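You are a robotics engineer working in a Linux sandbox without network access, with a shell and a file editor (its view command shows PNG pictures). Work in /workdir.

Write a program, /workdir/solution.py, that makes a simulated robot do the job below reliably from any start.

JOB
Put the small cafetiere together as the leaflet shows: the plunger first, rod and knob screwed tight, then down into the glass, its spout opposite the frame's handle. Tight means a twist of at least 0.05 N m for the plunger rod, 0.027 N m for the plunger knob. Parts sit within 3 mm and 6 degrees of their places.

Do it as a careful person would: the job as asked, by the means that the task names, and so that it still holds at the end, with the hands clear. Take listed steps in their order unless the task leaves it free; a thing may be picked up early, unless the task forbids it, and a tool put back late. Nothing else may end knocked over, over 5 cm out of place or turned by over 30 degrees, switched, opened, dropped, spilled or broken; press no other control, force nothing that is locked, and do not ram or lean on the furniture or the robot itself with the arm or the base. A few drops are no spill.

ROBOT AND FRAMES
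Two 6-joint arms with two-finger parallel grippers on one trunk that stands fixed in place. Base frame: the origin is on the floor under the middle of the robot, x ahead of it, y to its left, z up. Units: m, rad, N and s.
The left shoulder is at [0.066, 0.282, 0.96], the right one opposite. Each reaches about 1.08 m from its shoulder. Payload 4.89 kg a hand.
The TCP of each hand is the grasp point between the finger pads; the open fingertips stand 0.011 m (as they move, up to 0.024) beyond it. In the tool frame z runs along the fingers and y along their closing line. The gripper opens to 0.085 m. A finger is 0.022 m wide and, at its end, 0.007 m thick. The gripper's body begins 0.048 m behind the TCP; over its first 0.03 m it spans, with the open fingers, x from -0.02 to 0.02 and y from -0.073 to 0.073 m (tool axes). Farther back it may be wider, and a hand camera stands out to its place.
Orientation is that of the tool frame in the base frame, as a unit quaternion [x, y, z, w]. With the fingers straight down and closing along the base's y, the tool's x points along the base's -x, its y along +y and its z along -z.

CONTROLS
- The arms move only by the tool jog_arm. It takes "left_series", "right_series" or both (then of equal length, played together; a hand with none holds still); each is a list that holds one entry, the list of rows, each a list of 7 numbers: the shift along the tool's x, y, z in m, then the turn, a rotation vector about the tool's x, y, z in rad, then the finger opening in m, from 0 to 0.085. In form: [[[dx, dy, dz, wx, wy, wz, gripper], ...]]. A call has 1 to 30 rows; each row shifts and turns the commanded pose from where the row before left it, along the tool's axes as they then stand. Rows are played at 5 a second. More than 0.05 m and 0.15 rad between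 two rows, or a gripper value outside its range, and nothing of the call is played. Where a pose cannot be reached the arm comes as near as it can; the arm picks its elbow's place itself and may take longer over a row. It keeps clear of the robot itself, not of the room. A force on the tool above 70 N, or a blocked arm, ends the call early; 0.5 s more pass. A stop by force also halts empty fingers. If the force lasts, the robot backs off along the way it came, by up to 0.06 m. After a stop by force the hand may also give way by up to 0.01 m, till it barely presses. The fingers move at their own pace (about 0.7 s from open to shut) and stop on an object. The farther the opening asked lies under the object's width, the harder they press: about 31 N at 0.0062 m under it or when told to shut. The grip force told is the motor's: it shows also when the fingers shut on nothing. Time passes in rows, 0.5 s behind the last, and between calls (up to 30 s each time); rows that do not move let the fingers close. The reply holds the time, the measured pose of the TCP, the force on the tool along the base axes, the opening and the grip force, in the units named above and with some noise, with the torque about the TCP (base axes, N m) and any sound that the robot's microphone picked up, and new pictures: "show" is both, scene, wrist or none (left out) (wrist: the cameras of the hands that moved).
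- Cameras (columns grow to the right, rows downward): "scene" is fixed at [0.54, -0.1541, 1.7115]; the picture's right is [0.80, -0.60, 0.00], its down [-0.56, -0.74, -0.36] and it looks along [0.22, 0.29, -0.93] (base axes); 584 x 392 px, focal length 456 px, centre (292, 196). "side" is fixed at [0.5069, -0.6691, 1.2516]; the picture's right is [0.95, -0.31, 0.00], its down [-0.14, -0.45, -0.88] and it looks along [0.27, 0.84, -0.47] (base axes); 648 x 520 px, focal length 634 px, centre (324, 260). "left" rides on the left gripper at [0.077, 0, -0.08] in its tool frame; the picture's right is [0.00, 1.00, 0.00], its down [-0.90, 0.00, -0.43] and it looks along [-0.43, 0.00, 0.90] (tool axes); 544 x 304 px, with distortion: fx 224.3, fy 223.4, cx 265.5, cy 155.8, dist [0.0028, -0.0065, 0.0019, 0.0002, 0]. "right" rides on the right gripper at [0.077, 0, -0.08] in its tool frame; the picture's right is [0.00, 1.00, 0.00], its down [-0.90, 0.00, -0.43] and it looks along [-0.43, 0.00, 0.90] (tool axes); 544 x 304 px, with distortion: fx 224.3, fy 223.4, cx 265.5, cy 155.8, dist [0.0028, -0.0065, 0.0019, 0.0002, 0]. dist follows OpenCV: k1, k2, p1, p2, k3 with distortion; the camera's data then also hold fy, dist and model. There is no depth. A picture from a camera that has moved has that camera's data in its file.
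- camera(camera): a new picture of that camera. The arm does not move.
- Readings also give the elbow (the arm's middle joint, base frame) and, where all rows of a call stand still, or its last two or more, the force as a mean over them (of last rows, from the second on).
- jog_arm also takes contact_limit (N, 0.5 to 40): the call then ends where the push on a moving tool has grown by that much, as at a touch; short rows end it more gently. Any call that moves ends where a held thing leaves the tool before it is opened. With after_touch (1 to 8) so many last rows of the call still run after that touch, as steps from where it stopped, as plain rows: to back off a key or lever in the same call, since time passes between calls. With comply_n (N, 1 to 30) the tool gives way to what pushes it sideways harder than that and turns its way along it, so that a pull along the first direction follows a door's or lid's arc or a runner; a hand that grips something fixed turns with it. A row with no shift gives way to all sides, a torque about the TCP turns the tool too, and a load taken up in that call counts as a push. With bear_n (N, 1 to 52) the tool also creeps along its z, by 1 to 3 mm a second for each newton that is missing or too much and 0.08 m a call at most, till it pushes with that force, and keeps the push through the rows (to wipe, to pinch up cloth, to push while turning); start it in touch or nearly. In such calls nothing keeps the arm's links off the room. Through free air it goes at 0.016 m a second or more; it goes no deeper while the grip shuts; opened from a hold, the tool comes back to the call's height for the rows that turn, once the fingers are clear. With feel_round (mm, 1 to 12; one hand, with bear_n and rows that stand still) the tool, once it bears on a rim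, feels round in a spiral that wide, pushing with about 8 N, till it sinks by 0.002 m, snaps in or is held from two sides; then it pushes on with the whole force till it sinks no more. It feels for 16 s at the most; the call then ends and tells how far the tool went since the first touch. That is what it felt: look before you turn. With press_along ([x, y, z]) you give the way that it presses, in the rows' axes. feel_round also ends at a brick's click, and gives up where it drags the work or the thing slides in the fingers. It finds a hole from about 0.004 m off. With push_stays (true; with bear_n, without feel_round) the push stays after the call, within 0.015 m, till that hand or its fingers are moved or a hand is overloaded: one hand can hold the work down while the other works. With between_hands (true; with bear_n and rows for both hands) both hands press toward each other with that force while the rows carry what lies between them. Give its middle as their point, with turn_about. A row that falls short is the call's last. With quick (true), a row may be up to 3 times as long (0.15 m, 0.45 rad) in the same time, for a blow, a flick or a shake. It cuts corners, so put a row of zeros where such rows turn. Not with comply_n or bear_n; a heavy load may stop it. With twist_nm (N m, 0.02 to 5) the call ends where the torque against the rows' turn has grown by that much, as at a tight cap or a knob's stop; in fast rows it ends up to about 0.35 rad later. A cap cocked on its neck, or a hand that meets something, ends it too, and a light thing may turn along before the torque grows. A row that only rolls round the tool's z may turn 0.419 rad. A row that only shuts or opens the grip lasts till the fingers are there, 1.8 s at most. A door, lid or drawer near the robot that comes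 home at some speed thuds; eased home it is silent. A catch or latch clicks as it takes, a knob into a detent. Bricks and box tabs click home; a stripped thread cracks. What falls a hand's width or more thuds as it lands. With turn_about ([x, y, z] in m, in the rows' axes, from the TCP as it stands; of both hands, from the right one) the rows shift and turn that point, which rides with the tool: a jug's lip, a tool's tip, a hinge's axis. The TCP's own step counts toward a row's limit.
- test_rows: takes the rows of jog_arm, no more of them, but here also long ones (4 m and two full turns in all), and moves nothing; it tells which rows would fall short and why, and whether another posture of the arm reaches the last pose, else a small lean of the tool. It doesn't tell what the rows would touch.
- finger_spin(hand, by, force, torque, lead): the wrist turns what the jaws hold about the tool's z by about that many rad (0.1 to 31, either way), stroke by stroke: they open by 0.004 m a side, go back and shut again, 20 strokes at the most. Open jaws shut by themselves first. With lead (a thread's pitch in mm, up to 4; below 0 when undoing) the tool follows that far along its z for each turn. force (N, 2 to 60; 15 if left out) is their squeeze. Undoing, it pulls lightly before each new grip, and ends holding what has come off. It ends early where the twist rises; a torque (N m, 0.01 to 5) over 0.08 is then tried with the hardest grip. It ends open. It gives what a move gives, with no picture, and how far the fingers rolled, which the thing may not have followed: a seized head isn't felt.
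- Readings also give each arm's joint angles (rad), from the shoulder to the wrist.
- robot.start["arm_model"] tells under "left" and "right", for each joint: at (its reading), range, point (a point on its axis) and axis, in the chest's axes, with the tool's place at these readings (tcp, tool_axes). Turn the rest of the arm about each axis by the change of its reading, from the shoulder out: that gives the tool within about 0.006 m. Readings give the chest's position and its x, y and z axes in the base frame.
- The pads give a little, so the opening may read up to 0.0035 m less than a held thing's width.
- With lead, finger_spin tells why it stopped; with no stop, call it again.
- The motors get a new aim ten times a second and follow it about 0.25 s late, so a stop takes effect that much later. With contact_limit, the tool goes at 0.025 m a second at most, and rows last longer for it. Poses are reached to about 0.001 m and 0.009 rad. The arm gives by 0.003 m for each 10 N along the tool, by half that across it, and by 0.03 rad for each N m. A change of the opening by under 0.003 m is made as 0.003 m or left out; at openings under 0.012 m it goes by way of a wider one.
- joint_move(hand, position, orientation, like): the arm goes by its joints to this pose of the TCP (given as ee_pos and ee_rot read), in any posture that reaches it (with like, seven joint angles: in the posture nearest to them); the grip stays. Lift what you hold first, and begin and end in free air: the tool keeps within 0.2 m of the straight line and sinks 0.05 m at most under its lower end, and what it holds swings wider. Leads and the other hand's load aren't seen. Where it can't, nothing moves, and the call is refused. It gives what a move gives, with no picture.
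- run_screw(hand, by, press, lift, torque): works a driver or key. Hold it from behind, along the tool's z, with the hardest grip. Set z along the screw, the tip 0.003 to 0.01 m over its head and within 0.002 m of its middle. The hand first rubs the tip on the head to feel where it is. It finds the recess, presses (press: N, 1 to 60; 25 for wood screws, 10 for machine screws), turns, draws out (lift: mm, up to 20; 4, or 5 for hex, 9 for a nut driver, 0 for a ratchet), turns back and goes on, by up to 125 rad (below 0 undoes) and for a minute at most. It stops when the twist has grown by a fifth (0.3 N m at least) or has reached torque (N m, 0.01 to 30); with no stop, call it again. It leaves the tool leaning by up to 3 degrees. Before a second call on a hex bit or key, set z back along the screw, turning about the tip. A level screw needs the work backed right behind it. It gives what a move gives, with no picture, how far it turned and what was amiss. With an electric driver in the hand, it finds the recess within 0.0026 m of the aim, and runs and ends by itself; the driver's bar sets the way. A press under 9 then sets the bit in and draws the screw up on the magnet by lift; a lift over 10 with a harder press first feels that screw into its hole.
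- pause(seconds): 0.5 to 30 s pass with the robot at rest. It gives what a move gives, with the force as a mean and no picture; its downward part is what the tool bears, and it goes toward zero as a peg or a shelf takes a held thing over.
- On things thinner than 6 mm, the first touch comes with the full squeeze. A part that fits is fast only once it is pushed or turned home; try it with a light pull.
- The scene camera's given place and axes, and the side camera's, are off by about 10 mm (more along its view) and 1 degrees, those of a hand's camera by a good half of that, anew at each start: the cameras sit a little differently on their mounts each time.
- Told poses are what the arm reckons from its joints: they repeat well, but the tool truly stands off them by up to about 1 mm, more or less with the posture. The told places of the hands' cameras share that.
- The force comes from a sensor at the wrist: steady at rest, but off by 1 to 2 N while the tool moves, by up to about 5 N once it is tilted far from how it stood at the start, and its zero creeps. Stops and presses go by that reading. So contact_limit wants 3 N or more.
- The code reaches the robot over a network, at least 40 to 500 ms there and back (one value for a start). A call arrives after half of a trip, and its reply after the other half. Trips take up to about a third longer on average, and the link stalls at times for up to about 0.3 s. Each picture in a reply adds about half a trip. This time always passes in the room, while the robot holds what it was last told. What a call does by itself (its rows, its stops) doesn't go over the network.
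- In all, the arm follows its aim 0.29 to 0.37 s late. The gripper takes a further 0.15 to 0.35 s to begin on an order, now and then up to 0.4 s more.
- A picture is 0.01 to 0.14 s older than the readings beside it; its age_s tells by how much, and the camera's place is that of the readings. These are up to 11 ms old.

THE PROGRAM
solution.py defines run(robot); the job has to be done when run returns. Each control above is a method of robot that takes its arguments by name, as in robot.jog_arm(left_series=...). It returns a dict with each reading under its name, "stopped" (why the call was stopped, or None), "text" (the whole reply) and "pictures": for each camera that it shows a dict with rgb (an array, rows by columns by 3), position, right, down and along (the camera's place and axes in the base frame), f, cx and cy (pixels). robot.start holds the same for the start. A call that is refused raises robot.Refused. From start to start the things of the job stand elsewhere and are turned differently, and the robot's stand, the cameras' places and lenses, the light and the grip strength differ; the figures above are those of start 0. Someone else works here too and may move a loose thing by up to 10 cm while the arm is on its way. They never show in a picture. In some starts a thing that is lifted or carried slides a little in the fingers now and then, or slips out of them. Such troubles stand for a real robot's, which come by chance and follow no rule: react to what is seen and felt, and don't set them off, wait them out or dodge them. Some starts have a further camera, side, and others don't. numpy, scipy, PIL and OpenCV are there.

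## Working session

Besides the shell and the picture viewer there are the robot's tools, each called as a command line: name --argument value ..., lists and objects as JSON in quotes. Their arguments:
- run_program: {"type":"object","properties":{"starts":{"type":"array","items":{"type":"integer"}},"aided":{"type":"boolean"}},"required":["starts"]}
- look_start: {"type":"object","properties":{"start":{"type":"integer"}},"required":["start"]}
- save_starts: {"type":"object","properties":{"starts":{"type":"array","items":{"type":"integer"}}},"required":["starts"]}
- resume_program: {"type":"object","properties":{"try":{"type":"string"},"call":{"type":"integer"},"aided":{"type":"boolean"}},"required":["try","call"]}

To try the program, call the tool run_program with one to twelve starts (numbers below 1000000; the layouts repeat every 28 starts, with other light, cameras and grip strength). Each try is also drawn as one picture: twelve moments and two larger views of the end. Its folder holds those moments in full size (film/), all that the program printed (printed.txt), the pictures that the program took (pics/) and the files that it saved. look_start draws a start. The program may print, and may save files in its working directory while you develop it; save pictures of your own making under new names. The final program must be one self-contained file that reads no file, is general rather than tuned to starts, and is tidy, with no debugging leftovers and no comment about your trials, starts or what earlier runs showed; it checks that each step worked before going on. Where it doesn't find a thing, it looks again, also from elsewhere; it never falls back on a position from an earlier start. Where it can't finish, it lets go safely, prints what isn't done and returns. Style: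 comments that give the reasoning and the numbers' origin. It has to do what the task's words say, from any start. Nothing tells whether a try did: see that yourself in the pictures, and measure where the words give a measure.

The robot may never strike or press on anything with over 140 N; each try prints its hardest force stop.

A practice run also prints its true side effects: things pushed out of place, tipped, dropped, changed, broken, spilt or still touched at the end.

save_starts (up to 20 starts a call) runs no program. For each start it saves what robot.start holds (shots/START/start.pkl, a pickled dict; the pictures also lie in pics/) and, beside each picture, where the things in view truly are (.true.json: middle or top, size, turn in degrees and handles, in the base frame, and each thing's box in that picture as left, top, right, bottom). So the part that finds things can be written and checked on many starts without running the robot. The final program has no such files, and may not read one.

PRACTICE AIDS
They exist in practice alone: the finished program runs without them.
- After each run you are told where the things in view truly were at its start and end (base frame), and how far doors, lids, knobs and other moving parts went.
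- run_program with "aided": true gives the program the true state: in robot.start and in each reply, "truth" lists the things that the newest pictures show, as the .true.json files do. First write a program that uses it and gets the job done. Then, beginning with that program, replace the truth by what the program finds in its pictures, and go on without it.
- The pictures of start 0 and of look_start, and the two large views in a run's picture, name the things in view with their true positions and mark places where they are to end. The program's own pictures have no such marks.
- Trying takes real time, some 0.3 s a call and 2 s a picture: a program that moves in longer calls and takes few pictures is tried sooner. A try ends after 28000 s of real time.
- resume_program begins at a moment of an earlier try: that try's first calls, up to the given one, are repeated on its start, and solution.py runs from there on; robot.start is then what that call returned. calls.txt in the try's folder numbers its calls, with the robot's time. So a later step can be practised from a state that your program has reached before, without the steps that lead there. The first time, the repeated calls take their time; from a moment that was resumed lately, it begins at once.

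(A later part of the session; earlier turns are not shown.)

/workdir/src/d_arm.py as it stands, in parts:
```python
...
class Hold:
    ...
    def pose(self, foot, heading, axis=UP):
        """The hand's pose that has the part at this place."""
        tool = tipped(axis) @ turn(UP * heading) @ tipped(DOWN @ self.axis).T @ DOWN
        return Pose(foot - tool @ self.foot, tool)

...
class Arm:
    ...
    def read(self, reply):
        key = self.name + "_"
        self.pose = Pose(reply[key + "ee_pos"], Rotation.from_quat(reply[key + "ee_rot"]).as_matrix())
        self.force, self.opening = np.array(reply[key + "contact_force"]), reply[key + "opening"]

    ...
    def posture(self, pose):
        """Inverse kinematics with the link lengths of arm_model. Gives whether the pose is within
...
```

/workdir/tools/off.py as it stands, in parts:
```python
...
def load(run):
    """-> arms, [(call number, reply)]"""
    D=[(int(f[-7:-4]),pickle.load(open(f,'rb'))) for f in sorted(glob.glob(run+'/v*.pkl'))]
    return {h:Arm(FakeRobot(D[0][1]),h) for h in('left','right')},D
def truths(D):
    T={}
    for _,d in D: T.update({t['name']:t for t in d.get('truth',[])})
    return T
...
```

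```bash
cd /workdir; sed -n 260,600p src/f_job.py
```

```text
    def shift(self, name, spots):
        """Carry a part to the first of these spots on the bench that a hand can bring it to; tells whether."""
        thing, grip = self.things[name], self.grip(name)
        for spot in spots:
            if apart(spot, thing.foot) < 0.02 and thing.foot[2] < TABLE + 0.001:
                return True
            if move := self.planner.transfer(thing, grip, Thing(name, spot)):
                self.note('shift', name, spot)  #DEV
                arm, hold, here, there = move
                self.lift(move, grip)
                self.put_down(arm, hold.pose(spot, there))
                self.things[name] = Thing(name, spot, UP, thing.bearing and thing.bearing + there - here, thing.shape)
                self.draw_back(arm, name)
                return True
        return False

    def helps(self, name, spot, wish):
        """Would the wished move be possible if this part stood at that spot?"""
        thing = self.things[name]
        self.things[name] = thing.moved(spot, UP)
        move, self.things[name] = wish(), thing
        return move is not None

    def plan(self, name, grip, onto, height=0.0, swing=0.0):
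        """Plan the move that brings a part to this height over the foot of another; onto itself, just a grip.
        Where it is hemmed in at either end, one of the parts there is first shifted to make room."""
        def wish():
            part, base = self.things[name], self.things[onto]
            target = Thing(name, base.foot + height * UP, bearing=base.bearing + np.pi if base.handled else None)
            return self.planner.transfer(part, grip, part if name == onto else target, onto, swing)

        def distance(other):
            return min(apart(self.things[other].foot, self.things[end].foot) for end in (name, onto)) + 0.1 * (other == FRAME)

        move = wish()
        for other in sorted(set(self.things) - {FINE, COARSE, SPIRAL, ROD}, key=distance):      # those belong on the rack
            if not move and not self.framed and distance(other) < 0.4:
                spots = self.planner.free_spots(self.things[other])
                if self.shift(other, (spot for spot in spots if self.helps(other, spot, wish))):
                    move = wish()
        if not move:
            raise Trouble(f"no hand can get at the {name}")
        return move

    def take(self, name, onto, height, swing=0.0):
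        """Pick a part up so that it can be brought onto another. Returns the arm and its headings here and there."""
        grip = self.grip(name)
        move = arm, _, here, there = self.plan(name, grip, onto, height, swing)
        self.unsure = name
        self.lift(move, grip)
        return arm, here, there

    def release(self, arm):
        """Open the fingers where they are; gives the part as it was left."""
        part, wide, arm.hold = arm.hold.part(arm.pose), arm.hold.wide, None
        arm.go(arm.ease(), wide)
        return part

    def put_down(self, arm, pose):
        """Set the held part down where it would stand at this pose, and let it go."""
        drop = arm.hold.slack + 0.008
        arm.go(*self.planner.route(arm, pose.shifted(drop * UP)))
        arm.lower(drop + 0.001, speed=0.002)
        self.release(arm)

    def let_go(self):
        """Put down what a hand still holds, where it was picked up, and open fingers that grip."""
        for arm in self.arms:
            if arm.hold and arm.opening > arm.hold.width - 0.002:
                self.put_down(arm, arm.hold.origin)
            arm.hold = None
            if arm.gap < arm.opening - 0.002:
                arm.go(arm.ease(), min(arm.opening + 0.012, 0.085))

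    def offer(self, arm, heading, onto, mouth=0.0):
        """Bring the held part close over another one; its hole begins mouth above its foot.
        Returns where its foot is when the two first meet."""
        def meeting(base):
            return level(base.foot, base.top - mouth)

        hold, point = arm.hold, meeting(self.visit(arm, onto, lambda t: arm.hold.pose(meeting(t), heading)))
        if arm.lower(arm.height(arm.told) - point[2] - 0.007, speed=0.003, limit=5):
            self.check_hold(arm)
            slid = arm.height(arm.pose) - point[2]             # they met early, so it has slid in the fingers
            self.note('slid', round(slid * 1e3, 1))  #DEV
            if slid > hold.slack + 0.012:
                raise Trouble(f"the {hold.thing.name} met something on its way down")
            hold.foot, hold.slack = hold.foot - slid * hold.axis, max(hold.slack - slid, 0)
            hold.origin = hold.origin.shifted(slid * UP)
            arm.go(arm.told.shifted(0.009 * UP))
        return point

    def touch(self, arm, heading, aim, clear, depth):
        """Bring the held part clear over the aim, and feel it down until it touches or is depth
        under it. Returns how far under the aim it got, and whether it touched."""
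        if (rise := aim[2] + clear - arm.height(arm.told)) > 0.003:
            arm.go(arm.told.shifted(rise * UP), speed=0.02)
        arm.settle(arm.hold.pose(aim + UP * clear, heading))
        touched = arm.lower(arm.height(arm.pose) - aim[2] + depth)
        if arm.opening < arm.hold.width - 0.002:
            self.check_hold(arm)
        self.note('peck', np.round(aim * 1e3, 1), 'sunk', round((aim[2] - arm.height(arm.pose)) * 1e3, 1), touched)  #DEV
        return aim[2] - arm.height(arm.pose), touched

    def peck(self, arm, heading, meeting, depth, spacing=0.001, threaded=False):
        """Feel the held part down by depth past the meeting point, trying round it while it lands on top.
        If it has slid a little in the fingers, a spot that is clearly deeper than another counts as well.
        A threaded part must be stopped at that depth. Returns the meeting point at which it went on."""
        name, sunk = arm.hold.thing.name, {}
        for offset in [*PECKS, None]:
            if sunk and max(sunk.values()) > min(sunk.values()) + 0.6 * depth or offset is None:
                offset = max(sunk, key=sunk.get)
            aim = meeting + spacing * np.array([*offset, 0])
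            clear = 0.007 - min([0, *sunk.values()])           # enough to get a threaded part off its post again
            sunk[offset], touched = self.touch(arm, heading, aim, clear, depth + 0.0045 * threaded)
            if threaded and not touched and sunk[offset] > depth + 0.003:
                raise Trouble(f"the {name} went down beside its thread")
            if sunk[offset] > min(depth - 0.0017, min(sunk.values()) + 0.6 * depth):
                return aim
            # Perhaps it had slid, and is on after all. Then the thread has caught and the plunger comes
            # along, so it is stopped at the same height even 18 mm aside, where it would be in the air.
            aside = aim + 0.018 * unit(np.cross(arm.told.tool[:, 1], UP))
            if threaded and self.touch(arm, heading, aside, 0.007 - min(sunk[offset], 0), sunk[offset] + 0.003)[0] < sunk[offset] + 0.0015:
                self.touch(arm, heading, aim, 0.007 - min(sunk[offset], 0), sunk[offset] + 0.003)
                return aim
        raise Trouble(f"the {name} does not go on")

    def sink(self, arm, floor):
        """Lower the held part, which its post or shell guides, to this height. Returns how far it stays over it."""
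        for limit in (5, 9):               # it may rub a little on its way
            if arm.height(arm.pose) > floor + 0.008:
                arm.lower(arm.height(arm.pose) - floor - 0.007, speed=0.005, limit=limit)
        arm.lower(arm.height(arm.pose) - floor + 0.002)
        self.note('sank to', round((arm.height(arm.pose) - floor) * 1e3, 1), 'err', self.err(arm.hold.part(arm.pose)))  #DEV
        return arm.height(arm.pose) - floor

    def draw_back(self, arm, name):
        """Draw the open hand up and see that the part stands as it should. Returns the view."""
        thing = self.things[name]
        over = self.planner.above(arm.told, thing.top + 0.03)
        arm.go(over, self.planner.viewpoint(arm, over, thing), speed=0.03)
        return self.look(arm, name, 0.006)

    def leave_on(self, arm, onto):
        """Let the held part go, and see that it sits in its place."""
        name = self.release(arm).name
        del self.things[name]
        self.things[onto].shape = FILLED if onto == GLASS else built([*self.fitted, name])
        view = self.draw_back(arm, onto)
        if not self.sits(name, self.things, [view]):
            raise Trouble(f"the {name} is not in its place")
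        self.fitted.append(name)
        self.unsure = None

    # ------------------------------------------------------------ the steps

    def place_cross(self):
        """The plunger is built on the cross plate, so that must lie where the hands can work, best
        where a hand will later get at the rod's socket."""
        def socket():
            stack = Thing(CROSS, self.things[CROSS].foot, shape=built([FINE, COARSE, SPIRAL, ROD]))
            return self.planner.transfer(stack, SOCKET, stack, swing=SWING)

        spots = self.planner.free_spots(self.things[CROSS])
        if not self.shift(CROSS, itertools.chain((spot for spot in spots if self.helps(CROSS, spot, socket)), spots)):
            self.plan(CROSS, self.grip(CROSS), CROSS)          # makes room round it, for the next try
            raise Trouble("the cross plate cannot be laid out")

    def slide_on(self, name):
        """Put a disc on the stud, or a lid on the rod."""
        arm, _, heading = self.take(name, CROSS, SEATS[name] + 0.005)
        meeting = self.offer(arm, heading, CROSS, 0.010 if name == DOME else 0)      # the dome is hollow
        stack = self.things[CROSS]
        seat = stack.foot[2] + SEATS[name]
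        if GRIPS[name] is DISC:
            # The fingertips stand 4 mm under a disc, so it is let go 5 mm over its seat.
            self.peck(arm, heading, meeting, meeting[2] - seat - 0.005)
        else:
            meeting = self.peck(arm, heading, meeting, 0.006)
            self.peck(arm, heading, meeting - 0.012 * UP, 0.008, spacing=0.0005)     # the shoulder under the thread
            # Where the rod would meet the palm, the lid is let go with 55 mm of it through the hub.
            self.sink(arm, seat + 0.003 if arm.hold.axis[0] < -0.5 else stack.top - 0.053 - SHAPES[name].height)
        self.leave_on(arm, CROSS)

    def start_thread(self, name):
        """Set the rod on the stud or the knob on the rod, and give it a first turn so that it stands."""
        arm, _, heading = self.take(name, CROSS, SEATS[name] + 0.005, swing=1.0)
        meeting = self.offer(arm, heading, CROSS)
        zero = arm.force[2]
        self.peck(arm, heading, meeting, 0.0042, threaded=True)        # the thread begins 4.2 mm inside either part
        arm.press(6, zero)
        arm.swing(arm.hold.part(arm.told).foot, 1.0, 0.1)
        self.turned[name] = 1.0
        self.leave_on(arm, CROSS)

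    def run_down(self, name):
        """Spin the rod or the knob down its thread, stroke by stroke. A light push keeps the plate from turning
        along; once the part has seated, the plate slips on the bench, so turns to spare do no harm.
        Returns the arm, which still grips, and the force sensor's zero."""
        grip = GRIPS[name]
        upright = Grip(1000 * (SEATS[name] + grip.low) + 5, 1000 * grip.width, 1000 * grip.wide, (0,))
        arm, hold, heading, _ = self.plan(CROSS, upright, CROSS, swing=2 * ROLL - 3 * HEADINGS[1])
        zero = self.grasp(arm, hold, heading, upright)
        goal = max(THREAD, self.turned[name] + 9)
        while self.turned[name] < goal:
            pushed, stroke = arm.told.shifted(-0.004 * UP), ROLL - arm.posture(arm.told)[2]
            if stopped := arm.play(arm.rolls(pushed, -stroke)):
                raise Trouble(f"the hand was stopped ({stopped})")
            self.turned[name] += stroke
            self.note('stroke', round(self.turned[name], 1), 'z', arm.pose.tcp[2], 'F', round(arm.force[2] - zero, 1), self.robot.truth.get(name, {}).get('centre'), self.robot.truth.get(name, {}).get('yaw'), self.robot.truth.get(CROSS, {}).get('yaw'))  #DEV
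            back = 2 * ROLL if self.turned[name] < goal else ROLL
            arm.play([arm.ease(), grip.width + 0.008, *arm.rolls(arm.ease(), back)[1:], 0.0])
            if abs(arm.opening - hold.width) > 0.003:
                raise Trouble(f"the {name} is no longer between the fingers")
        return arm, zero

    def screw(self, name):
        """Run the rod or the knob down, then turn slowly until the wrist feels the twist, and a little on. The push
        holds the plate by about 0.008 N m for each N; beyond that it slips, so no thread can be stripped."""
        arm, zero = self.run_down(name)
        pivot, grip = arm.told.tcp, GRIPS[name]
        if name == ROD:
            arm.go(grip.wide)
            self.draw_back(arm, CROSS)
            grip = SOCKET
            arm, hold, heading, _ = self.plan(CROSS, grip, CROSS, swing=SWING)
            zero = self.grasp(arm, hold, heading, grip)
            pivot = hold.part(arm.told).foot
        force = 10.5 if self.turned[name] < THREAD + 8 else 12.5       # harder on a second try
        arm.press(force, zero)
        if not arm.swing(pivot, SWING - 0.3, 0.05, twist_nm=TIGHT):
            raise Trouble(f"the {name} turns without getting tight")
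        arm.press(force, zero)                 # a stop takes the push off
        arm.swing(pivot, 0.3, 0.06)
        self.note('tight', name, force, self.robot.truth.get(name, {}).get('yaw'), self.robot.truth.get(ROD, {}).get('yaw'), self.robot.truth.get(CROSS, {}).get('yaw'))  #DEV
        arm.go(arm.ease(), grip.wide)
        self.draw_back(arm, CROSS)

    def plunge(self):
        """Carry the plunger by its knob and lower it to the glass's floor; the lids stay behind on the rim."""
        arm, _, heading = self.take(CROSS, GLASS, GLASS_FLOOR)
        self.peck(arm, heading, self.offer(arm, heading, GLASS), 0.012, spacing=0.0015)
        if self.sink(arm, self.things[GLASS].foot[2] + GLASS_FLOOR) > arm.hold.slack:
            raise Trouble("the plunger sticks in the glass")
        self.leave_on(arm, GLASS)

    def frame_glass(self):
        """Set the glass into the frame. Where the arm cannot turn it far enough
        in one go, it takes a new grip there and turns it on."""
        if not self.framed:
            views = [self.face(FRAME, angle) for angle in (-2.1, 0, 2.1)]
            self.measure(FRAME, views, 0.02)
            self.things[FRAME] = with_handle(self.things[FRAME], views)
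        for _ in range(6):
            miss = self.spout_miss()
            self.note('glass miss', round(np.degrees(miss), 1), self.framed)  #DEV
            if self.framed and abs(miss) < np.radians(2.5):    # 6 are allowed, and two bearings are in it
                return
            arm, here, there = self.take(GLASS, FRAME, FRAME_FLOOR)
            there += np.clip(wrap(here + miss - there), -HEADINGS[1], HEADINGS[1])
            if self.framed:
                arm.go(arm.hold.pose(arm.hold.part(arm.told).foot, there), pivot=arm.hold.foot)
            else:
                self.peck(arm, there, self.offer(arm, there, FRAME), 0.012, spacing=0.0012)
            if not 0 < self.sink(arm, TABLE + FRAME_FLOOR / 2) < arm.hold.slack:
                raise Trouble("the glass does not come to stand on the frame's floor")
            glass = self.release(arm)
            self.things[GLASS] = Thing(GLASS, level(glass.foot, TABLE + FRAME_FLOOR), UP, glass.bearing + there - here, FILLED)
            self.fitted, self.unsure, self.planner.tried = self.fitted + [GLASS] * (not self.framed), None, []
        raise Trouble("the spout does not come opposite the handle")

    def steps(self):
        """Each step: its text, its action, and a test of whether it has been done after all."""
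        def put(name, action):
            return f"put the {name} on", lambda: action(name), lambda: name in self.fitted

        def screw(name):
            return f"screw the {name} tight", lambda: self.screw(name), lambda: False

        return [("lay the cross plate out", self.place_cross, lambda: False),
                put(FINE, self.slide_on), put(COARSE, self.slide_on), put(SPIRAL, self.slide_on),
                put(ROD, self.start_thread), screw(ROD), put(STRAINER, self.slide_on), put(DOME, self.slide_on),
                put(KNOB, self.start_thread), screw(KNOB),
                ("lower the plunger into the glass", self.plunge, lambda: CROSS in self.fitted),
                ("set the glass into the frame, spout opposite the handle", self.frame_glass, lambda: False)]

    def work(self):
        """Go through the steps. After any trouble put down, look at everything afresh and try
        that step again, up to five times. Returns the steps that are not done."""
        steps, failures = self.steps(), 0
        while steps and failures < 5:
            text, action, done = steps[0]
            try:
                if failures or not self.things:
                    self.let_go()
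                    self.survey()
                elif self.extra(text): self.survey()  #DEV
                self.note('STEP', text)  #DEV
                if not done():
                    action()
                steps, failures, self.fresh, self.planner.tried = steps[1:], 0, False, []
            except (Trouble, self.robot.Refused) as trouble:
                print(f"Could not {text}: {trouble}.")
                self.note('TROUBLE', trouble)  #DEV
                failures += 1
        if not steps and self.extra('end'): self.survey()  #DEV
        return [text for text, _, _ in steps]


def run(robot):
    job = Job(robot)
    left = job.work()
    try:
        job.let_go()
        for arm in job.arms if job.things else ():
            job.park(arm)
    except (Trouble, robot.Refused) as trouble:
        print(f"Could not draw the hands back: {trouble}.")
    print("Not done: " + "; ".join(left) + "." if left else "The cafetiere is together.")
```

```bash
cd /workdir; cat tools/off.py; cat tools/lg.sh; cat dev/log.py; ls dev runs
```

```text
"""offline helpers: load the sources and saved replies"""
import glob,pickle,sys,time
import numpy as np
from PIL import Image
for f in sorted(glob.glob('/workdir/src/[a-y]_*.py')): exec(compile(open(f).read(),f,'exec'))
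np.set_printoptions(precision=2,suppress=True,linewidth=200)
class FakeRobot:
    def __init__(s,d): s.start=d
def load(run):
    """-> arms, [(call number, reply)]"""
    D=[(int(f[-7:-4]),pickle.load(open(f,'rb'))) for f in sorted(glob.glob(run+'/v*.pkl'))]
    return {h:Arm(FakeRobot(D[0][1]),h) for h in('left','right')},D
def truths(D):
    T={}
    for _,d in D: T.update({t['name']:t for t in d.get('truth',[])})
    return T
def truth_thing(t):
    c=np.array(t['centre'],float)
    if t['name']==FRAME: c[:2]-=0.023*np.array([np.cos(np.radians(t['yaw'])),np.sin(np.radians(t['yaw']))])*FRAMEOFF
    return Thing(t['name'],[c[0],c[1],t['foot_top_z'][0]])
FRAMEOFF=1
def crop(v,t,half=0.05,size=260,draw=True):
    c=v.project(t.world([0,0,t.shape.profile[:,1].mean()])); d=(t.foot-v.eye)@v.axes[:,2]; r=max(half,t.shape.height*.5)/d*224*1.15
    s=size/(2*r); M=np.array([[s,0,size/2-s*c[0]],[0,s,size/2-s*c[1]]])
    g=(255*(v.rgb/255)**.75)*(0.6+0.4*v.free[...,None])
    im=cv2.warpAffine(g,M,(size,size),flags=cv2.INTER_CUBIC).clip(0,255).astype(np.uint8)
    if draw:
        for p in v.outline(t)[1]:
            q=(M[:,:2]@p+M[:,2]); cv2.circle(im,(int(q[0]*8),int(q[1]*8)),6,(255,0,255),-1,cv2.LINE_AA,3)
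    return im
def sheet(ims,cols,out='/workdir/view/a.png'):
    ims=list(ims); ims+= [ims[0]*0]*(-len(ims)%cols)
    Image.fromarray(np.vstack([np.hstack(ims[i:i+cols]) for i in range(0,len(ims),cols)])).save(out)
def cal(run):
    arms,D=load(run)
    for h,a in arms.items():
        calibrate([a.view(d) for n,d in D if 1<=n<=4])
    return arms,dict(D)
def vw(arms,d):
    h=[k for k in d['pictures']][0]; return arms[h].view(d)
def tt(d,name,shape=None):
    t=[t for t in d['truth'] if t['name']==name][0]; T=truth_thing(t)
    if shape: T.shape=shape
    return T
import re
ORDER=[FINE,COARSE,SPIRAL,ROD,STRAINER,DOME,KNOB]
def looks(run,names=None):
    """(name, fitted list, view, reply) of each look of a run"""
    arms,D=cal(run); out=[]
    for l in open(run+'/log.txt'):
        m=re.match(r'\[(\d+) .*?\] look (.*) moved',l)
        if m and int(m[1]) in D and (not names or m[2] in names):
            d=D[int(m[1])]; T={t['name']:t for t in truths([(n,x) for n,x in D.items() if n<=int(m[1])]).values()}
            c=np.array(T[CROSS]['centre'])
            fitted=[n for n in ORDER if apart(T[n]['centre'],c)<0.006 and T[n]['foot_top_z'][0]-T[CROSS]['foot_top_z'][0]<SEATS[n]+0.008]
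            out.append(dict(n=int(m[1]),name=m[2],fitted=fitted,view=vw(arms,d),T=T,run=run))
    return out
def stack(fitted): return functools.reduce(lambda s,p:s.carrying(SHAPES[p],SEATS[p]),fitted,SHAPES[CROSS])
def thing(L):
    t=truth_thing(L['T'][L['name']])
    if L['name']==CROSS: t.shape=stack(L['fitted'])
    if L['name']==GLASS and apart(L['T'][CROSS]['centre'],t.foot)<0.01: t.shape=FILLED
    return t
R18=[f'runs/018_start{s}' for s in (28,29,32,33,37,41,42,45,46,48,49,52)]
def some(names,runs=R18): return [L for r in runs for L in looks(r,names)]
def zoom(v,point,half,size=300,things=(),pts=None):
    c=v.project(np.array(point)); d=(point-v.eye)@v.axes[:,2]; r=half/d*224; s=size/(2*r)
    M=np.array([[s,0,size/2-s*c[0]],[0,s,size/2-s*c[1]]])
    im=cv2.warpAffine((255*(v.rgb/255)**.75)*(0.6+0.4*v.free[...,None]),M,(size,size),flags=cv2.INTER_CUBIC).clip(0,255).astype(np.uint8)
    P=[v.outline(t)[1] for t in things]+([v.project(pts)] if pts is not None else [])
    for p in (np.vstack(P) if P else []):
        q=(p-c)*s+size/2; cv2.circle(im,(int(q[0]*8),int(q[1]*8)),8,(255,0,255),-1,cv2.LINE_AA,3)
    return im
def rebuild(run,upto,fitted=()):
    """Job with the bench of the run's first survey and the true places at call upto"""
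    arms,D=cal(run); job=Job.__new__(Job); job.arms=list(arms.values()); job.fitted=list(fitted); pass
    sv=Survey([arms[h].view(D[n]) for h in arms for n in (1,2,3,4)]); job.bench=b=Bench(); b.chart(sv); job.planner=Planner(job.arms,b)
    for k in (4,upto):
        T=truths([(n,d) for n,d in D.items() if n<=k]); b.things={}
        for n in SHAPES:
            if n in fitted and k>4: continue
            t=truth_thing(T[n]); t.shape=job.shape(n) if k>4 else SHAPES[n]
            if n in (GLASS,FRAME): t.bearing=np.radians(T[n]['yaw']+180*(n==GLASS))
            b.things[n]=t
        if k==4: b.mark_strange()
    return job,sv
def plan_map(job,sv,size=2):
    b=job.bench; im=np.zeros(GRID.shape[:2]+(3,),np.uint8)+90; im[b.bare]=(200,200,200); im[b.rack<0]=(200,160,90); im[b.strange<0]=(200,60,60)
    im=cv2.resize(im,None,fx=size,fy=size,interpolation=cv2.INTER_NEAREST)
    px=lambda x,y:(int((y-GRID[0,0,1])/CELL*size),int((x-GRID[0,0,0])/CELL*size))
    for n,t in b.things.items():
        for x,y,r,top in t.columns(): cv2.circle(im,px(x,y),int(r/CELL*size),(0,0,200),1)
    for a in job.arms:
        for r in (0.87,0.97): cv2.circle(im,px(*a.base[:2]),int(r/CELL*size),(0,150,0),1)
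    im=im[::-1,::-1].copy()
    for n,t in b.things.items():
        p=px(*t.foot[:2]); cv2.putText(im,n.split()[-1][:5] if n not in(CROSS,FINE,COARSE,SPIRAL) else n[:5],(im.shape[1]-p[0]-15,im.shape[0]-p[1]),0,0.4,(0,0,0),1)
    return im
R19=[f'runs/019_start{s}' for s in (58,59,63,64,66,67,68,71,72,75,78,79)]
#!/bin/bash
# lg.sh run start from to [pattern to drop]
awk -v a=$3 -v b=$4 '{n=substr($1,2)+0} n>=a&&n<=b' /workdir/runs/$1_start$2/log.txt | grep -v "${5:-zzzz}" | sed -e "s/jog_arm//; s/ w[0-9]*\]/]/; s/ \+/ /g; s/'turn_about': \[[^]]*\]/TA/; s/stopped in row/STOP/; s/: the force on the tool changed.*//; s/'contact_limit'/CL/; s/{'show': 'wrist'}/PIC/; s/ q7 [-0-9.]*//; s/{} //; s/cafetiere //g; s/plunger //g" | cut -c1-${W:-150}

# ---- development only: log every call, keep every reply with pictures
import pickle, time, sys, traceback
class Spy:
    def __init__(s, robot):
        s.r = robot; s.start = robot.start; s.Refused = robot.Refused; s.n = 0; s.f = open('log.txt', 'w'); s.t = 0; s.T0 = time.time(); s.truth = {}
        s.keep(robot.start)
    def keep(s, r):
        s.t = r.get('time', s.t)
        for t in r.get('truth') or []: s.truth[t['name']] = t
        if r.get('pictures'):
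            d = dict(r); d['pictures'] = {k: v for k, v in r['pictures'].items() if k in ('left', 'right')}
            pickle.dump(d, open(f'v{s.n:03d}.pkl', 'wb'))
    def note(s, *a):
        print(f'[{s.n} t{s.t:.0f} w{time.time()-s.T0:.0f}]', *a, file=s.f, flush=True)
    def __getattr__(s, name):
        def call(**k):
            s.n += 1
            r = getattr(s.r, name)(**k); s.keep(r)
            hs = [h for h in ('left', 'right') if h + '_series' in k]
            opts = {a: b for a, b in k.items() if 'series' not in a}
            s.note('   ', name, opts, *[f"{h[0]} n{len(k.get(h+'_series',[[]])[0])} p{r[h+'_ee_pos']} F{r[h+'_contact_force']} Tz{r[h+'_wrist_torque'][2]} op{r[h+'_opening']} q7 {r[h+'_joint angles'][6]}" for h in hs], (r.get('stopped') or '')[:260], {a: b for a, b in r.items() if 'sound' in a} or '')
            return r
        return call
def _err(self, t):
    T = self.robot.truth.get(t.name)
    if not T: return None
    c = np.array(T['centre'][:2], float)
    if t.name == FRAME: c -= 0.023 * np.array([np.cos(np.radians(T['yaw'])), np.sin(np.radians(T['yaw']))])
    return (np.r_[t.foot[:2] - c, t.foot[2] - T['foot_top_z'][0]] * 1e3).round(1)
Job.err = _err
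def _note(self, *a):
    self.robot.note(*a)
    if a[0] == 'TROUBLE':
        self.troubles = getattr(self, 'troubles', 0) + 1
        if self.troubles > 7: raise KeyError('too many troubles')
Job.note = _note
def _extra(self, text):
    if not hasattr(self, 'rng'): self.rng = np.random.default_rng(int(self.robot.start['pictures']['left']['rgb'].sum()))
    return EXTRA and (text == 'end' or text.startswith('set the glass') or self.rng.random() < 0.2)
EXTRA = False
Job.extra = _extra
def _inhand(self, arm):
    v = View(arm.picture, arm); t = arm.hold.part(arm.pose); x, y, z = v.tool.T; touch = v.tcp + z * (fingertip(v.opening) - 0.005); o = np.zeros(3)
    fr = np.array([np.r_[0.003 * x, o], np.r_[0.003 * z, o], np.r_[0.0003 * y, o], 0.08 * np.r_[np.cross(y, t.foot - touch), y], 0.01 * np.r_[np.cross(x, t.foot - touch), x]])
    g = fit(t, [v], fr)
    self.note('   inhand', t.name, round(g.support, 2), ((g.foot - t.foot) * 1e3).round(1), round(np.cross(t.axis, g.axis) @ y, 3), 'err', self.err(t), 'tilt', self.robot.truth.get(t.name, {}).get('tilt'), 'op', arm.opening)
Job.inhand = _inhand
def _held(self, arm):
    arm.view(); self.note('held err', self.err(arm.hold.part(arm.pose))); self.inhand(arm)
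Job.held = _held
def _bearings(self):
    T = self.robot.truth
    self.note('   bearings', *[f"{n[10:]} {np.degrees(self.things[n].bearing) % 360:.1f} true {(T.get(n, {}).get('yaw', np.nan) + 180 * (n == GLASS)) % 360} {self.err(self.things[n])}" for n in (GLASS, FRAME)])
Job.bearings = _bearings
_read = Arm.read
def _rd(self, reply):
    _read(self, reply)
    if hasattr(self, 'told') and not reply.get('stopped'):
        a = rotvec(self.told.tool.T @ self.pose.tool); d = self.pose.tcp - self.told.tcp
        if np.linalg.norm(a) > 0.012 or np.hypot(*d[:2]) > 0.003: self.robot.note('      drift', (d * 1e3).round(1), a.round(3))
Arm.read = _rd
_run = run
def run(robot):
    spy = Spy(robot)
    try: _run(spy)
    except Exception:
        spy.note(traceback.format_exc()); print('CRASH', traceback.format_exc().splitlines()[-1])
dev:
base0.py
base1.py
drops.py
e1.py
e2.py
e3.py
e4.py
e5.py
e6.py
e7.py
e8.py
e9.py
log.py
mock.py
s1.py
t1.py
t2.py
t3.py
t4.py
t5.py
t5b.py
t6.py
t7.py
u1.py
u2.py
u3.py
u4.py
u5.py
u6.py
u7.py
u8.py
w1.py
w10.py
w2.py
w3.py
w4.py
w5.py
w6.py
w7.py
w7b.py
w8.py
w9.py
x1.py
x2.py
x3.py
x4.py
x5.py
x5b.py
x6.py
x7.py
x7b.py
x8.py
y1.py
y2.py
y2b.py
y3.py
y4.py
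y5.py
y6.py

runs:
003_start20
004_start0
005_start0
006_start7
007_start7
008_start7
009_start13
009_start20
009_start24
009_start5
010_start7
011_start7
012_start7
013_start7
015_start0
016_start1
016_start13
016_start17
016_start18
016_start20
016_start21
016_start24
016_start27
016_start5
016_start6
016_start9
017_start0
017_start20
017_start24
017_start6
018_start28
018_start29
018_start32
018_start33
018_start37
018_start41
018_start42
018_start45
018_start46
018_start48
018_start49
018_start52
019_start58
019_start59
019_start63
019_start64
019_start66
019_start67
019_start68
019_start71
019_start72
019_start75
019_start78
019_start79
020_start101
020_start104
020_start105
020_start108
020_start109
020_start110
020_start85
020_start86
020_start88
020_start89
020_start97
020_start98
021_start114
021_start115
021_start118
021_start119
021_start120
021_start122
021_start123
021_start124
021_start127
021_start131
```

```bash
cd /workdir; cat dev/drops.py; cat dev/t5.py; cat dev/mock.py; cat dev/u8.py | head -60
```

```text
def _work(self):
    self.survey(); rng = np.random.default_rng(int(self.robot.start['pictures']['left']['rgb'].sum())); wild = rng.random() < 0.6
    self.note('wild', wild)
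    for group in ([ROD, DOME, KNOB], [FINE, STRAINER], [SPIRAL, CROSS]):
        for name in group:
            try:
                thing, grip = self.things[name], self.grip(name)
                move = self.planner.transfer(thing, grip, thing)
                if not move: continue
                arm = move[0]; self.lift(move, grip)
                up = self.planner.aloft(arm.told, arm.hold)
                up = up.shifted(-UP * rng.uniform(0, 0.08))
                arm.go(up)
                way = unit(level(np.array([0.72, 0.1, 0]) - up.tcp, 0) + rng.normal(0, 0.1, 3) * (1, 1, 0))
                goal = up.shifted(way * rng.uniform(0.005, 0.05))
                pitch = np.arcsin(-arm.hold.axis[0])
                if wild and name != ROD:
                    tool = goal.tool @ turn([0, (1 if pitch < 0 else -1) * rng.uniform(0.9, 1.5), 0])
                    for g in (Pose(goal.tcp + 0.05 * UP, tool), Pose(goal.tcp + 0.05 * UP - 0.08 * unit(level(goal.tcp - arm.base, 0)), tool)):
                        if arm.reaches(g): goal = g; break
                arm.go(goal); arm.hold = None; arm.go(min(arm.opening + 0.008, 0.085)); arm.go(0.085)
                self.note('dropped', name, goal.tcp)
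            except (Trouble, self.robot.Refused) as t:
                self.note('trouble', name, t)
                for a in self.arms: a.hold = None; a.told = a.pose; a.go(0.085)
            del self.things[name]
        for arm in self.arms:
            try: self.park(arm)
            except Trouble: arm.go(Pose(level(arm.told.tcp, 1.05), arm.told.tool)); arm.go(arm.rest)
        self.tour(0); self.note('TOUR', *[f"| {n} {self.robot.truth[n]['centre']} tilt {self.robot.truth[n]['tilt']}" for n in group])
    return []
Job.work = _work
Job.look_round = lambda *a: None
exec(open('/workdir/tools/off.py').read())
from multiprocessing import Pool
def one(r):
    arms,D=load(r); D=D[:5]; T=truths(D); V=[]
    for h,a in arms.items():
        W=[a.view(d) for _,d in D]; calibrate(W); V+=W
    t0=time.time(); S=Survey(V); B=Bench(); B.chart(S); out=[]; found={}
    for n in (FINE,COARSE,FRAME,KNOB,STRAINER,CROSS,SPIRAL,ROD,DOME,GLASS):
        tr=truth_thing(T[n]); c=B.find(n,SHAPES[n],S,found.values())
        if c is None: out.append(f'{n[:6]} NONE'); continue
        if n==GLASS: c.bearing=mark(c,V)[0]
        if n==FRAME: c=with_handle(c,V)
        found[n]=c; e=apart(c.foot,tr.foot)*1e3; lean=np.degrees(np.arccos(min(1,c.axis[2]))); m=c.support*likeness(c,V)
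        if e>3 or lean>.1 or m<.3 and n not in (GLASS,FRAME): out.append(f'{n} e{e:.0f} lean{lean:.0f}/{T[n]["tilt"]} m{m:.2f} s{c.support:.2f} {np.array(surface(c,V)) if m<.8*c.support else 0}')
        if n in(GLASS,FRAME) and m<.28: out.append(f'{n[10:]} m{m:.2f} clear{mark(c,V)[1]:.2f} db{np.degrees(wrap(c.bearing-np.radians(T[n]["yaw"]+180*(n==GLASS)))):.1f}')
    B.things=found; B.mark_strange(); pickle.dump(B,open('/tmp/bench_'+r.split('start')[1]+'.pkl','wb'))
    if out: print(r[8:],round(time.time()-t0,1),'|'.join(out),flush=True)
if __name__=='__main__': Pool(2).map(one,sys.argv[1:] or sorted(glob.glob('runs/01[5689]_start*')))
exec(open('/workdir/tools/off.py').read())
import traceback,os
class Refused(Exception): pass
class Mock:
    Refused=Refused
    def __init__(s,d):
        s.start=d; s.r=dict(d); s.t=0; s.n=0; s.width={}; s.strokes=0; s.truth={}; s.bad=0; s.pics=0
        s.P={h:Pose(d[h+'_ee_pos'],Rotation.from_quat(d[h+'_ee_rot']).as_matrix()) for h in('left','right')}
    def jog_arm(s,show=None,contact_limit=None,twist_nm=None,turn_about=None,**k):
        stop=None; s.n+=1; s.pics+=bool(show)
        for key,(rows,) in k.items():
            h=key[:-7]; P=s.P[h]; assert 0<len(rows)<=30,len(rows)
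            if twist_nm:
                s.strokes+=1
                if turn_about is not None or s.strokes%7==0: rows=rows[:len(rows)//2]; stop='twist'
            for w in rows:
                w=np.array(w); assert np.linalg.norm(w[:3])<=.05 and (np.linalg.norm(w[3:6])<=.15 or not w[:5].any() and abs(w[5])<=.419) and 0<=w[6]<=.085,w
                a=np.array(turn_about if turn_about is not None else (0,0,0.)); R=P.tool@turn(w[3:6]); P=Pose(P.world(a+w[:3])-R@a,R)
                if not s.arms[h].reaches(P): s.bad+=1; s.where=(h,P.tcp,s.step[:12],round(np.linalg.norm(s.arms[h].posture(P)[3][4]-s.arms[h].base),3),[f.name for f in traceback.extract_stack()][-6:-2])
                s.r[h+'_opening']=max(w[6],s.width.get(h,0))
                if w[6]>s.width.get(h,0)+.0085 and s.shut: s.width[h]=0
                s.shut=w[6]<s.width.get(h,0)
            s.P[h]=P; s.r[h+'_ee_pos']=P.tcp; s.r[h+'_ee_rot']=Rotation.from_matrix(P.tool).as_quat(); s.r[h+'_contact_force']=[0,0,0]
        s.t+=.2*len(rows)+.8; return dict(s.r,stopped=stop)
def shove(j,rng,out):
    b=j.bench
    for _ in range(200):
        n=rng.choice([n for n in b.things if n not in (FINE,COARSE,SPIRAL,ROD)]); t=b.things[n]; a=rng.uniform(0,7)
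        g=t.moved(level(t.foot,TABLE)+rng.uniform(.04,.1)*np.array([np.cos(a),np.sin(a),0]),UP)
        if all((b.clearance(np.array([[x,y,TABLE+.001]]),[n])>r+.004).all() and x-r>b.front for x,y,r,_ in g.columns()) and min(apart(g.foot,a.base) for a in j.arms)<.93:
            b.things[n]=g; out.append(f'@{n[-5:]}{g.foot[:2]}'); return
def one(s):
    seed,s=divmod(s,100); rng=np.random.default_rng(seed*100+s); when=rng.choice(12,3) if seed else []; count=[0]
    d=pickle.load(open(f'shots/{s}/start.pkl' if s<28 else sorted(glob.glob(f'runs/*_start{s}/v000.pkl'))[-1],'rb')); rb=Mock(d); rb.shut=False; out=[]; rb.step=''
    class J(Job):
        def note(j,*a):
            if a[0]=='STEP':
                rb.step=a[1]
                for _ in range(list(when).count(count[0])): shove(j,rng,out)
                count[0]+=1
            if a[0]=='take': out.append(f'{a[1].split()[0][:3]}{a[1].split()[1][:2]}:{a[2][0]}{a[4]:g}')
            if a[0]=='shift': out.append(f'SHIFT({a[1]} {apart(a[2],j.things[a[1]].foot):.2f})')
            if a[0]=='TROUBLE': out.append(f'!!{rb.step}: {a[1]}'); os.environ.get('TB') and traceback.print_exc(); raise KeyError
            if a[0]=='low': out.append(a[1])
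        def err(j,t): return 0
        def extra(j,t): return False
        def inhand(j,a): pass
        def sits(j,*a): return True
        def held(j,a): pass
        def bearings(j): pass
        def look_round(j,*a): pass
        def survey(j):
            j.tour(0); j.bench=pickle.load(open(f'/tmp/bench_{s}.pkl','rb')); j.planner=Planner(j.arms,j.bench)
        def measure(j,name,views,spread):
            sh=max(v.outline(j.things[name])[3] for v in views)
            if sh<.45: j.note('low',f'<{name[-5:]} {sh:.1f} {spread}>')
            if spread==0.02 and name in (GLASS,FRAME) and len(views)==2: j.note('low','<2 views>')
        def peck(j,arm,heading,meeting,depth,spacing=0.001,threaded=False): return Job.peck(j,arm,heading,meeting,depth,spacing)
        def grasp(j,arm,hold,heading,grip):
            rb.width[arm.name]=grip.width; rb.shut=False; return Job.grasp(j,arm,hold,heading,grip)
    globals().update(with_handle=lambda f,v:f,handle_bearing=lambda *a:None,spout_bearing=lambda g,v:g.bearing if in_front(v,g,g.bearing) else out.append('<nospout>'))
    job=J(rb); rb.arms={a.name:a for a in job.arms}; t0=time.time()
    Arm.press=lambda *a:None; J.sink=lambda j,a,f:Job.sink(j,a,f)+.004
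    try: job.work()
    except KeyError: pass
    except Exception: out.append(traceback.format_exc()[-700:])
    if seed: out=[o for o in out if ':l' not in o[:8] and ':r' not in o[:8] and o[0]!='<']
    if seed and not any(o[0]!='@' and 'SHIFT(cross' not in o for o in out) and not rb.bad: return
    print(seed*100+s,f't{rb.t:.0f} n{rb.n} p{rb.pics} cpu{time.time()-t0:.0f}',*( [f'UNREACH{rb.bad}',rb.where] if rb.bad else []),*out,flush=True)
if __name__=='__main__':
    from multiprocessing import Pool
    Pool(2).map(one,[int(a) for a in sys.argv[1:]] or sorted(int(f[11:-4]) for f in glob.glob('/tmp/bench_*.pkl')),1)
import pickle,glob,os,warnings; warnings.simplefilter('error')
import numpy as np
os.makedirs('/tmp/u8',exist_ok=True); os.chdir('/tmp/u8')
exec(open('/workdir/solution.py').read()); warnings.simplefilter('ignore',ResourceWarning)
D={int(f[-7:-4]):pickle.load(open(f,'rb')) for f in glob.glob('/workdir/runs/017_start6/v*.pkl')}
class R:
    start=D[0]; Refused=KeyError; q=[]
    def jog_arm(s,**k): return D[s.q.pop(0)]
r=R(); spy=Spy(r); j=Job(spy); r.q=[1,2,3,4]; j.survey(); L,Rr=j.arms
r.q=[7]; v=j.look(Rr,FINE,0.02); j.look_round(v,FINE)
Rr.hold=DISC.hold(j.things[FINE],0); Rr.hold.width=0.058; r.q=[17]; v=j.look(Rr,CROSS,0.02); j.look_round(v,CROSS); Rr.hold=None
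r.q=[26]; v=j.look(Rr,CROSS,0.006); j.sits(FINE,j.things,[v])
r.q=[263]; j.look(L,GLASS,0.02); j.fitted=[FINE,COARSE,SPIRAL,ROD,STRAINER,DOME,KNOB,CROSS]; j.things[GLASS].shape=FILLED; r.q=[272,276,286]; v=j.look(L,GLASS,0.02); j.sits(CROSS,j.things,[v]); j.look(L,GLASS,0.02); j.look(L,FRAME,0.02)
j.park=lambda a:None; Arm.go=lambda *a,**k:None
r.q=[272]*6; print(j.spout_miss())
j.fitted.append(GLASS); j.things[GLASS].foot=np.array([.805,.459,.748]); r.q=[295]; v=j.look(L,GLASS,.02); j.sits(GLASS,j.things,[v])
r.q=[295]*8; print(j.spout_miss())
j.fitted=[]; j.things[GLASS].shape=SHAPES[GLASS]
j.unsure=FINE;  r.q=[1,2,3,4]; j.survey(); print(j.extra('x'))
```

```bash
cd /workdir; W=260 tools/lg.sh 021 120 19 30; echo; W=260 tools/lg.sh 021 127 70 80; grep -h "blocked" runs/021_start120/log.txt runs/021_start127/log.txt | cut -c1-500; grep -l "blocked" runs/*/log.txt
```

```text
[19 t50] r n1 p[0.8238, -0.1807, 0.9939] F[-0.1, -0.7, 0.6] Tz-0.01 op0.0141 
[20 t52] r n1 p[0.8239, -0.1807, 0.9938] F[0.1, -0.4, 0.8] Tz-0.01 op0.0848 
[20 t52] dropped rod [ 0.82400017 -0.18119412 0.99416977]
[20 t52] take domed lid right pitch 0.55 [60. 60.]
[21 t55] r n10 p[0.9078, 0.0366, 0.9114] F[-1.4, 0.0, -1.1] Tz-0.14 op0.0416 
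[22 t56] PIC r n1 p[0.9078, 0.0366, 0.9115] F[-1.6, -0.1, -0.9] Tz-0.14 op0.0416 
[22 t56] look domed lid moved [0.2 0.1 0. ] sup 0.67 share 1.0 err [-0.1 1. 0. ]
[23 t59] r n6 p[0.9243, 0.0637, 0.8038] F[-1.3, -0.2, 0.1] Tz-0.11 op0.0416 
[24 t60] PIC r n1 p[0.9244, 0.0637, 0.8041] F[-0.9, -0.1, -0.4] Tz-0.09 op0.0416 
[24 t60] look domed lid moved [ 0.2 -0.1 0. ] sup 0.59 share 1.0 err [0.1 0.9 0. ]
[25 t62] r n2 p[0.9235, 0.0629, 0.804] F[-0.9, -0.4, -0.7] Tz-0.07 op0.0416 
[26 t63] r n2 p[0.9243, 0.0635, 0.8042] F[-1.0, 0.0, -0.3] Tz-0.11 op0.0416 
[27 t65] {CL: 7} r n5 p[0.9291, 0.0649, 0.8088] F[-1.1, 0.1, -0.9] Tz-0.12 op0.0419 STOP 5 (right hand): the arm was blocked (forearm on something outside); the commanded pose is now the measured one 
[27 t65] trouble domed lid the fingers met something on their way down to the domed lid
[28 t67] l n1 p[0.4301, 0.3302, 1.0801] F[-0.4, -0.8, 0.0] Tz0.01 op0.0851 
[29 t69] r n1 p[0.929, 0.0647, 0.8084] F[-1.0, -0.2, -1.3] Tz-0.11 op0.0851 
[29 t69] take knob right pitch -0.0 [15. 15.]
[30 t72] r n13 p[0.6605, 0.0238, 0.9075] F[0.0, 0.3, 0.4] Tz0.0 op0.0419 

[70 t133] r n1 p[0.7918, -0.1166, 0.8501] F[0.5, -0.6, -0.4] Tz0.0 op0.0676 
[71 t134] r n1 p[0.7918, -0.1167, 0.8498] F[0.0, -0.8, -0.2] Tz0.0 op0.0851 
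[71 t134] dropped fine filter [ 0.7919571 -0.1175098 0.84977085]
[71 t134] take lid strainer right pitch 0.55 [15. 15.]
[72 t138] r n12 p[0.966, -0.0014, 0.9093] F[0.0, 0.8, -0.1] Tz-0.08 op0.0399 
[73 t138] PIC r n1 p[0.966, -0.0014, 0.9096] F[-0.1, 0.7, -0.4] Tz-0.05 op0.0399 
[73 t138] look lid strainer moved [0.9 0.7 0. ] sup 0.44 share 1.0 err [0.3 0.3 0. ]
[74 t141] r n6 p[0.9674, -0.0001, 0.8101] F[-0.1, 1.1, -0.2] Tz-0.09 op0.0399 
[75 t142] PIC r n1 p[0.9675, -0.0001, 0.8101] F[-0.1, 1.2, -0.5] Tz-0.09 op0.0399 
[75 t142] look lid strainer moved [1.1 0. 0. ] sup 0.42 share 1.0 err [1.4 0.3 0. ]
[76 t143] r n2 p[0.9677, -0.0004, 0.8083] F[0.4, 0.7, -0.1] Tz-0.03 op0.0399 
[77 t144] r n2 p[0.9677, -0.0005, 0.808] F[-0.1, 0.9, 0.0] Tz-0.07 op0.0399 
[78 t146] {CL: 7} r n5 p[0.974, 0.0007, 0.8146] F[-0.7, 1.2, -0.7] Tz-0.13 op0.0399 STOP 5 (right hand): the arm was blocked (forearm on something outside); the commanded pose is now the measured one 
[78 t146] trouble lid strainer the fingers met something on their way down to the lid strainer
[79 t147] l n1 p[0.4296, 0.3304, 1.0803] F[-0.6, 0.8, 0.1] Tz0.0 op0.0851 
[80 t149] r n1 p[0.9733, 0.0008, 0.8137] F[-0.2, 1.2, -0.5] Tz-0.11 op0.0851 
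[27 t65 w200]     jog_arm {'contact_limit': 7} r n5 p[0.9291, 0.0649, 0.8088] F[-1.1, 0.1, -0.9] Tz-0.12 op0.0419 q7 -0.682 stopped in row 5 (right hand): the arm was blocked (forearm on something outside); the commanded pose is now the measured one 
[78 t146 w721]     jog_arm {'contact_limit': 7} r n5 p[0.974, 0.0007, 0.8146] F[-0.7, 1.2, -0.7] Tz-0.13 op0.0399 q7 0.035 stopped in row 5 (right hand): the arm was blocked (forearm on something outside); the commanded pose is now the measured one 
runs/021_start114/log.txt
runs/021_start120/log.txt
runs/021_start122/log.txt
runs/021_start127/log.txt
```

```bash
cd /workdir; grep -B6 -h "blocked" runs/021_start114/log.txt runs/021_start122/log.txt | cut -c1-230; grep -h "TOUR" runs/021_start1{14,20,22,27}/log.txt | cut -c1-250
cat > dev/z1.py <<'E'
exec(open('/workdir/tools/off.py').read())
np.set_printoptions(precision=3)
for r,n in (('runs/021_start120',24),('runs/021_start127',75)):
    arms,D=load(r); D=dict(D); a=arms['right']; a.read(D[n]); print(r,a.pose.tcp,D[n]['right_elbow'],a.base); print(a.posture(a.pose)[3])
    T=truths([(k,d) for k,d in D.items() if k<=n]); print({k:v['centre'] for k,v in T.items() if 'rod' in k})
E
python dev/z1.py
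```

```text
[68 t158 w737]     jog_arm {} r n1 p[0.925, -0.0311, 0.7841] F[2.4, -0.1, -0.9] Tz0.1 op0.02 q7 0.021  
[69 t159 w751]     jog_arm {'show': 'wrist'} r n1 p[0.925, -0.0311, 0.7841] F[2.2, 0.2, -0.9] Tz0.07 op0.02 q7 0.021  
[69 t159 w751] held err [ 0.5 -0.2  0.2]
[69 t159 w751]    inhand lid strainer 0.53 [ 0.1 -0.  -0.2] -0.004 err [ 0.5 -0.2  0.2] tilt 0 op 0.02
[70 t161 w771]     jog_arm {} r n4 p[0.9249, -0.0311, 0.8041] F[2.9, -0.7, -1.9] Tz0.14 op0.02 q7 0.021  
[71 t163 w782]     jog_arm {} r n3 p[0.9249, -0.031, 0.8566] F[2.9, -1.4, -2.1] Tz0.19 op0.02 q7 0.021  
[72 t165 w820]     jog_arm {} r n11 p[0.907, -0.0126, 0.8951] F[7.7, -1.0, -5.1] Tz0.52 op0.02 q7 0.01 stopped in row 9 (right hand): the arm was blocked (forearm on something outside); the commanded pose is now the measured one 
[72 t165 w820] trouble lid strainer the right hand did not get where it was sent (stopped in row 9 (right hand): the arm was blocked (forearm on something outside); the commanded pose is now the measured one)
--
[81 t190 w926]     jog_arm {} l n1 p[0.9711, 0.1079, 0.7843] F[0.1, -0.5, 0.2] Tz0.06 op0.0192 q7 0.456  
[82 t191 w931]     jog_arm {'show': 'wrist'} l n1 p[0.9711, 0.1079, 0.7843] F[0.0, -0.6, -0.1] Tz0.08 op0.0192 q7 0.456  
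[82 t191 w931] held err [0.8 0.7 0.4]
[82 t191 w931]    inhand lid strainer 0.4 [-0.2  0.  -0.2] 0.001 err [0.8 0.7 0.4] tilt 0 op 0.0192
[83 t194 w939]     jog_arm {} l n4 p[0.9715, 0.108, 0.8043] F[0.1, -0.7, -0.7] Tz0.07 op0.0192 q7 0.456  
[84 t196 w945]     jog_arm {} l n4 p[0.9714, 0.1081, 0.8995] F[0.5, -0.7, -0.4] Tz0.09 op0.0192 q7 0.456  
[85 t199 w959]     jog_arm {} l n9 p[0.9534, 0.1004, 0.9864] F[3.4, -0.8, -1.3] Tz0.28 op0.0192 q7 0.061 stopped in row 9 (left hand): the arm was blocked (forearm on something outside); the commanded pose is now the measured one 
[85 t199 w959] trouble lid strainer the left hand did not get where it was sent (stopped in row 9 (left hand): the arm was blocked (forearm on something outside); the commanded pose is now the measured one)
[44 t113 w447] TOUR | plunger rod [0.816, -0.269, 0.755] tilt 100 | domed lid [0.902, -0.121, 0.752] tilt 0 | plunger knob [0.758, 0.075, 0.751] tilt 0
[79 t187 w959] TOUR | fine filter [0.726, -0.053, 0.776] tilt 4 | lid strainer [0.924, 0.0, 0.752] tilt 0
[112 t258 w1148] TOUR | spiral plate [0.733, -0.032, 0.771] tilt 0 | cross plate [0.764, -0.106, 0.77] tilt 143
[49 t112 w464] TOUR | plunger rod [0.823, -0.181, 0.832] tilt 0 | domed lid [0.927, 0.068, 0.752] tilt 0 | plunger knob [0.923, -0.05, 0.012] tilt 180
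[86 t185 w919] TOUR | fine filter [0.723, -0.087, 0.769] tilt 19 | lid strainer [0.657, 0.166, 0.752] tilt 0
[120 t255 w1092] TOUR | spiral plate [0.684, -0.045, 0.753] tilt 20 | cross plate [0.742, 0.343, 0.753] tilt 0
[55 t135 w556] TOUR | plunger rod [0.83, -0.192, 0.832] tilt 0 | domed lid [0.806, -0.264, 0.762] tilt 19 | plunger knob [0.905, 0.345, 0.752] tilt 89
[92 t220 w1005] TOUR | fine filter [0.804, 0.017, 0.753] tilt 23 | lid strainer [0.951, 0.145, 0.752] tilt 0
[128 t302 w1207] TOUR | spiral plate [0.789, 0.054, 0.746] tilt 0 | cross plate [0.935, 0.233, 0.753] tilt 0
[55 t109 w439] TOUR | plunger rod [0.84, -0.178, 0.832] tilt 0 | domed lid [0.702, -0.053, 0.756] tilt 141 | plunger knob [0.789, 0.267, 0.751] tilt 0
[85 t165 w890] TOUR | fine filter [0.738, -0.111, 0.753] tilt 23 | lid strainer [0.973, 0.001, 0.752] tilt 0
[122 t230 w1066] TOUR | spiral plate [0.737, -0.027, 0.754] tilt 23 | cross plate [0.749, 0.085, 0.753] tilt 0
runs/021_start120 [0.924 0.064 0.804] [0.4492, -0.299, 1.0821] [ 0.06 -0.42  0.96]
[[ 0.882 -0.01   0.942]
 [ 0.862 -0.046  1.011]
 [ 0.774 -0.071  0.97 ]
 [ 0.793 -0.135  0.97 ]
 [ 0.811 -0.199  0.97 ]
 [ 0.715 -0.228  0.969]]
{'plunger rod': [0.823, -0.181, 0.832]}
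runs/021_start127 [ 0.968 -0.     0.81 ] [0.4462, -0.2919, 1.084] [ 0.06 -0.42  0.96]
[[ 0.885 -0.022  0.948]
 [ 0.844 -0.033  1.015]
 [ 0.763 -0.059  0.962]
 [ 0.783 -0.122  0.962]
 [ 0.803 -0.186  0.962]
 [ 0.707 -0.216  0.962]]
{'plunger rod': [0.84, -0.178, 0.832]}
```

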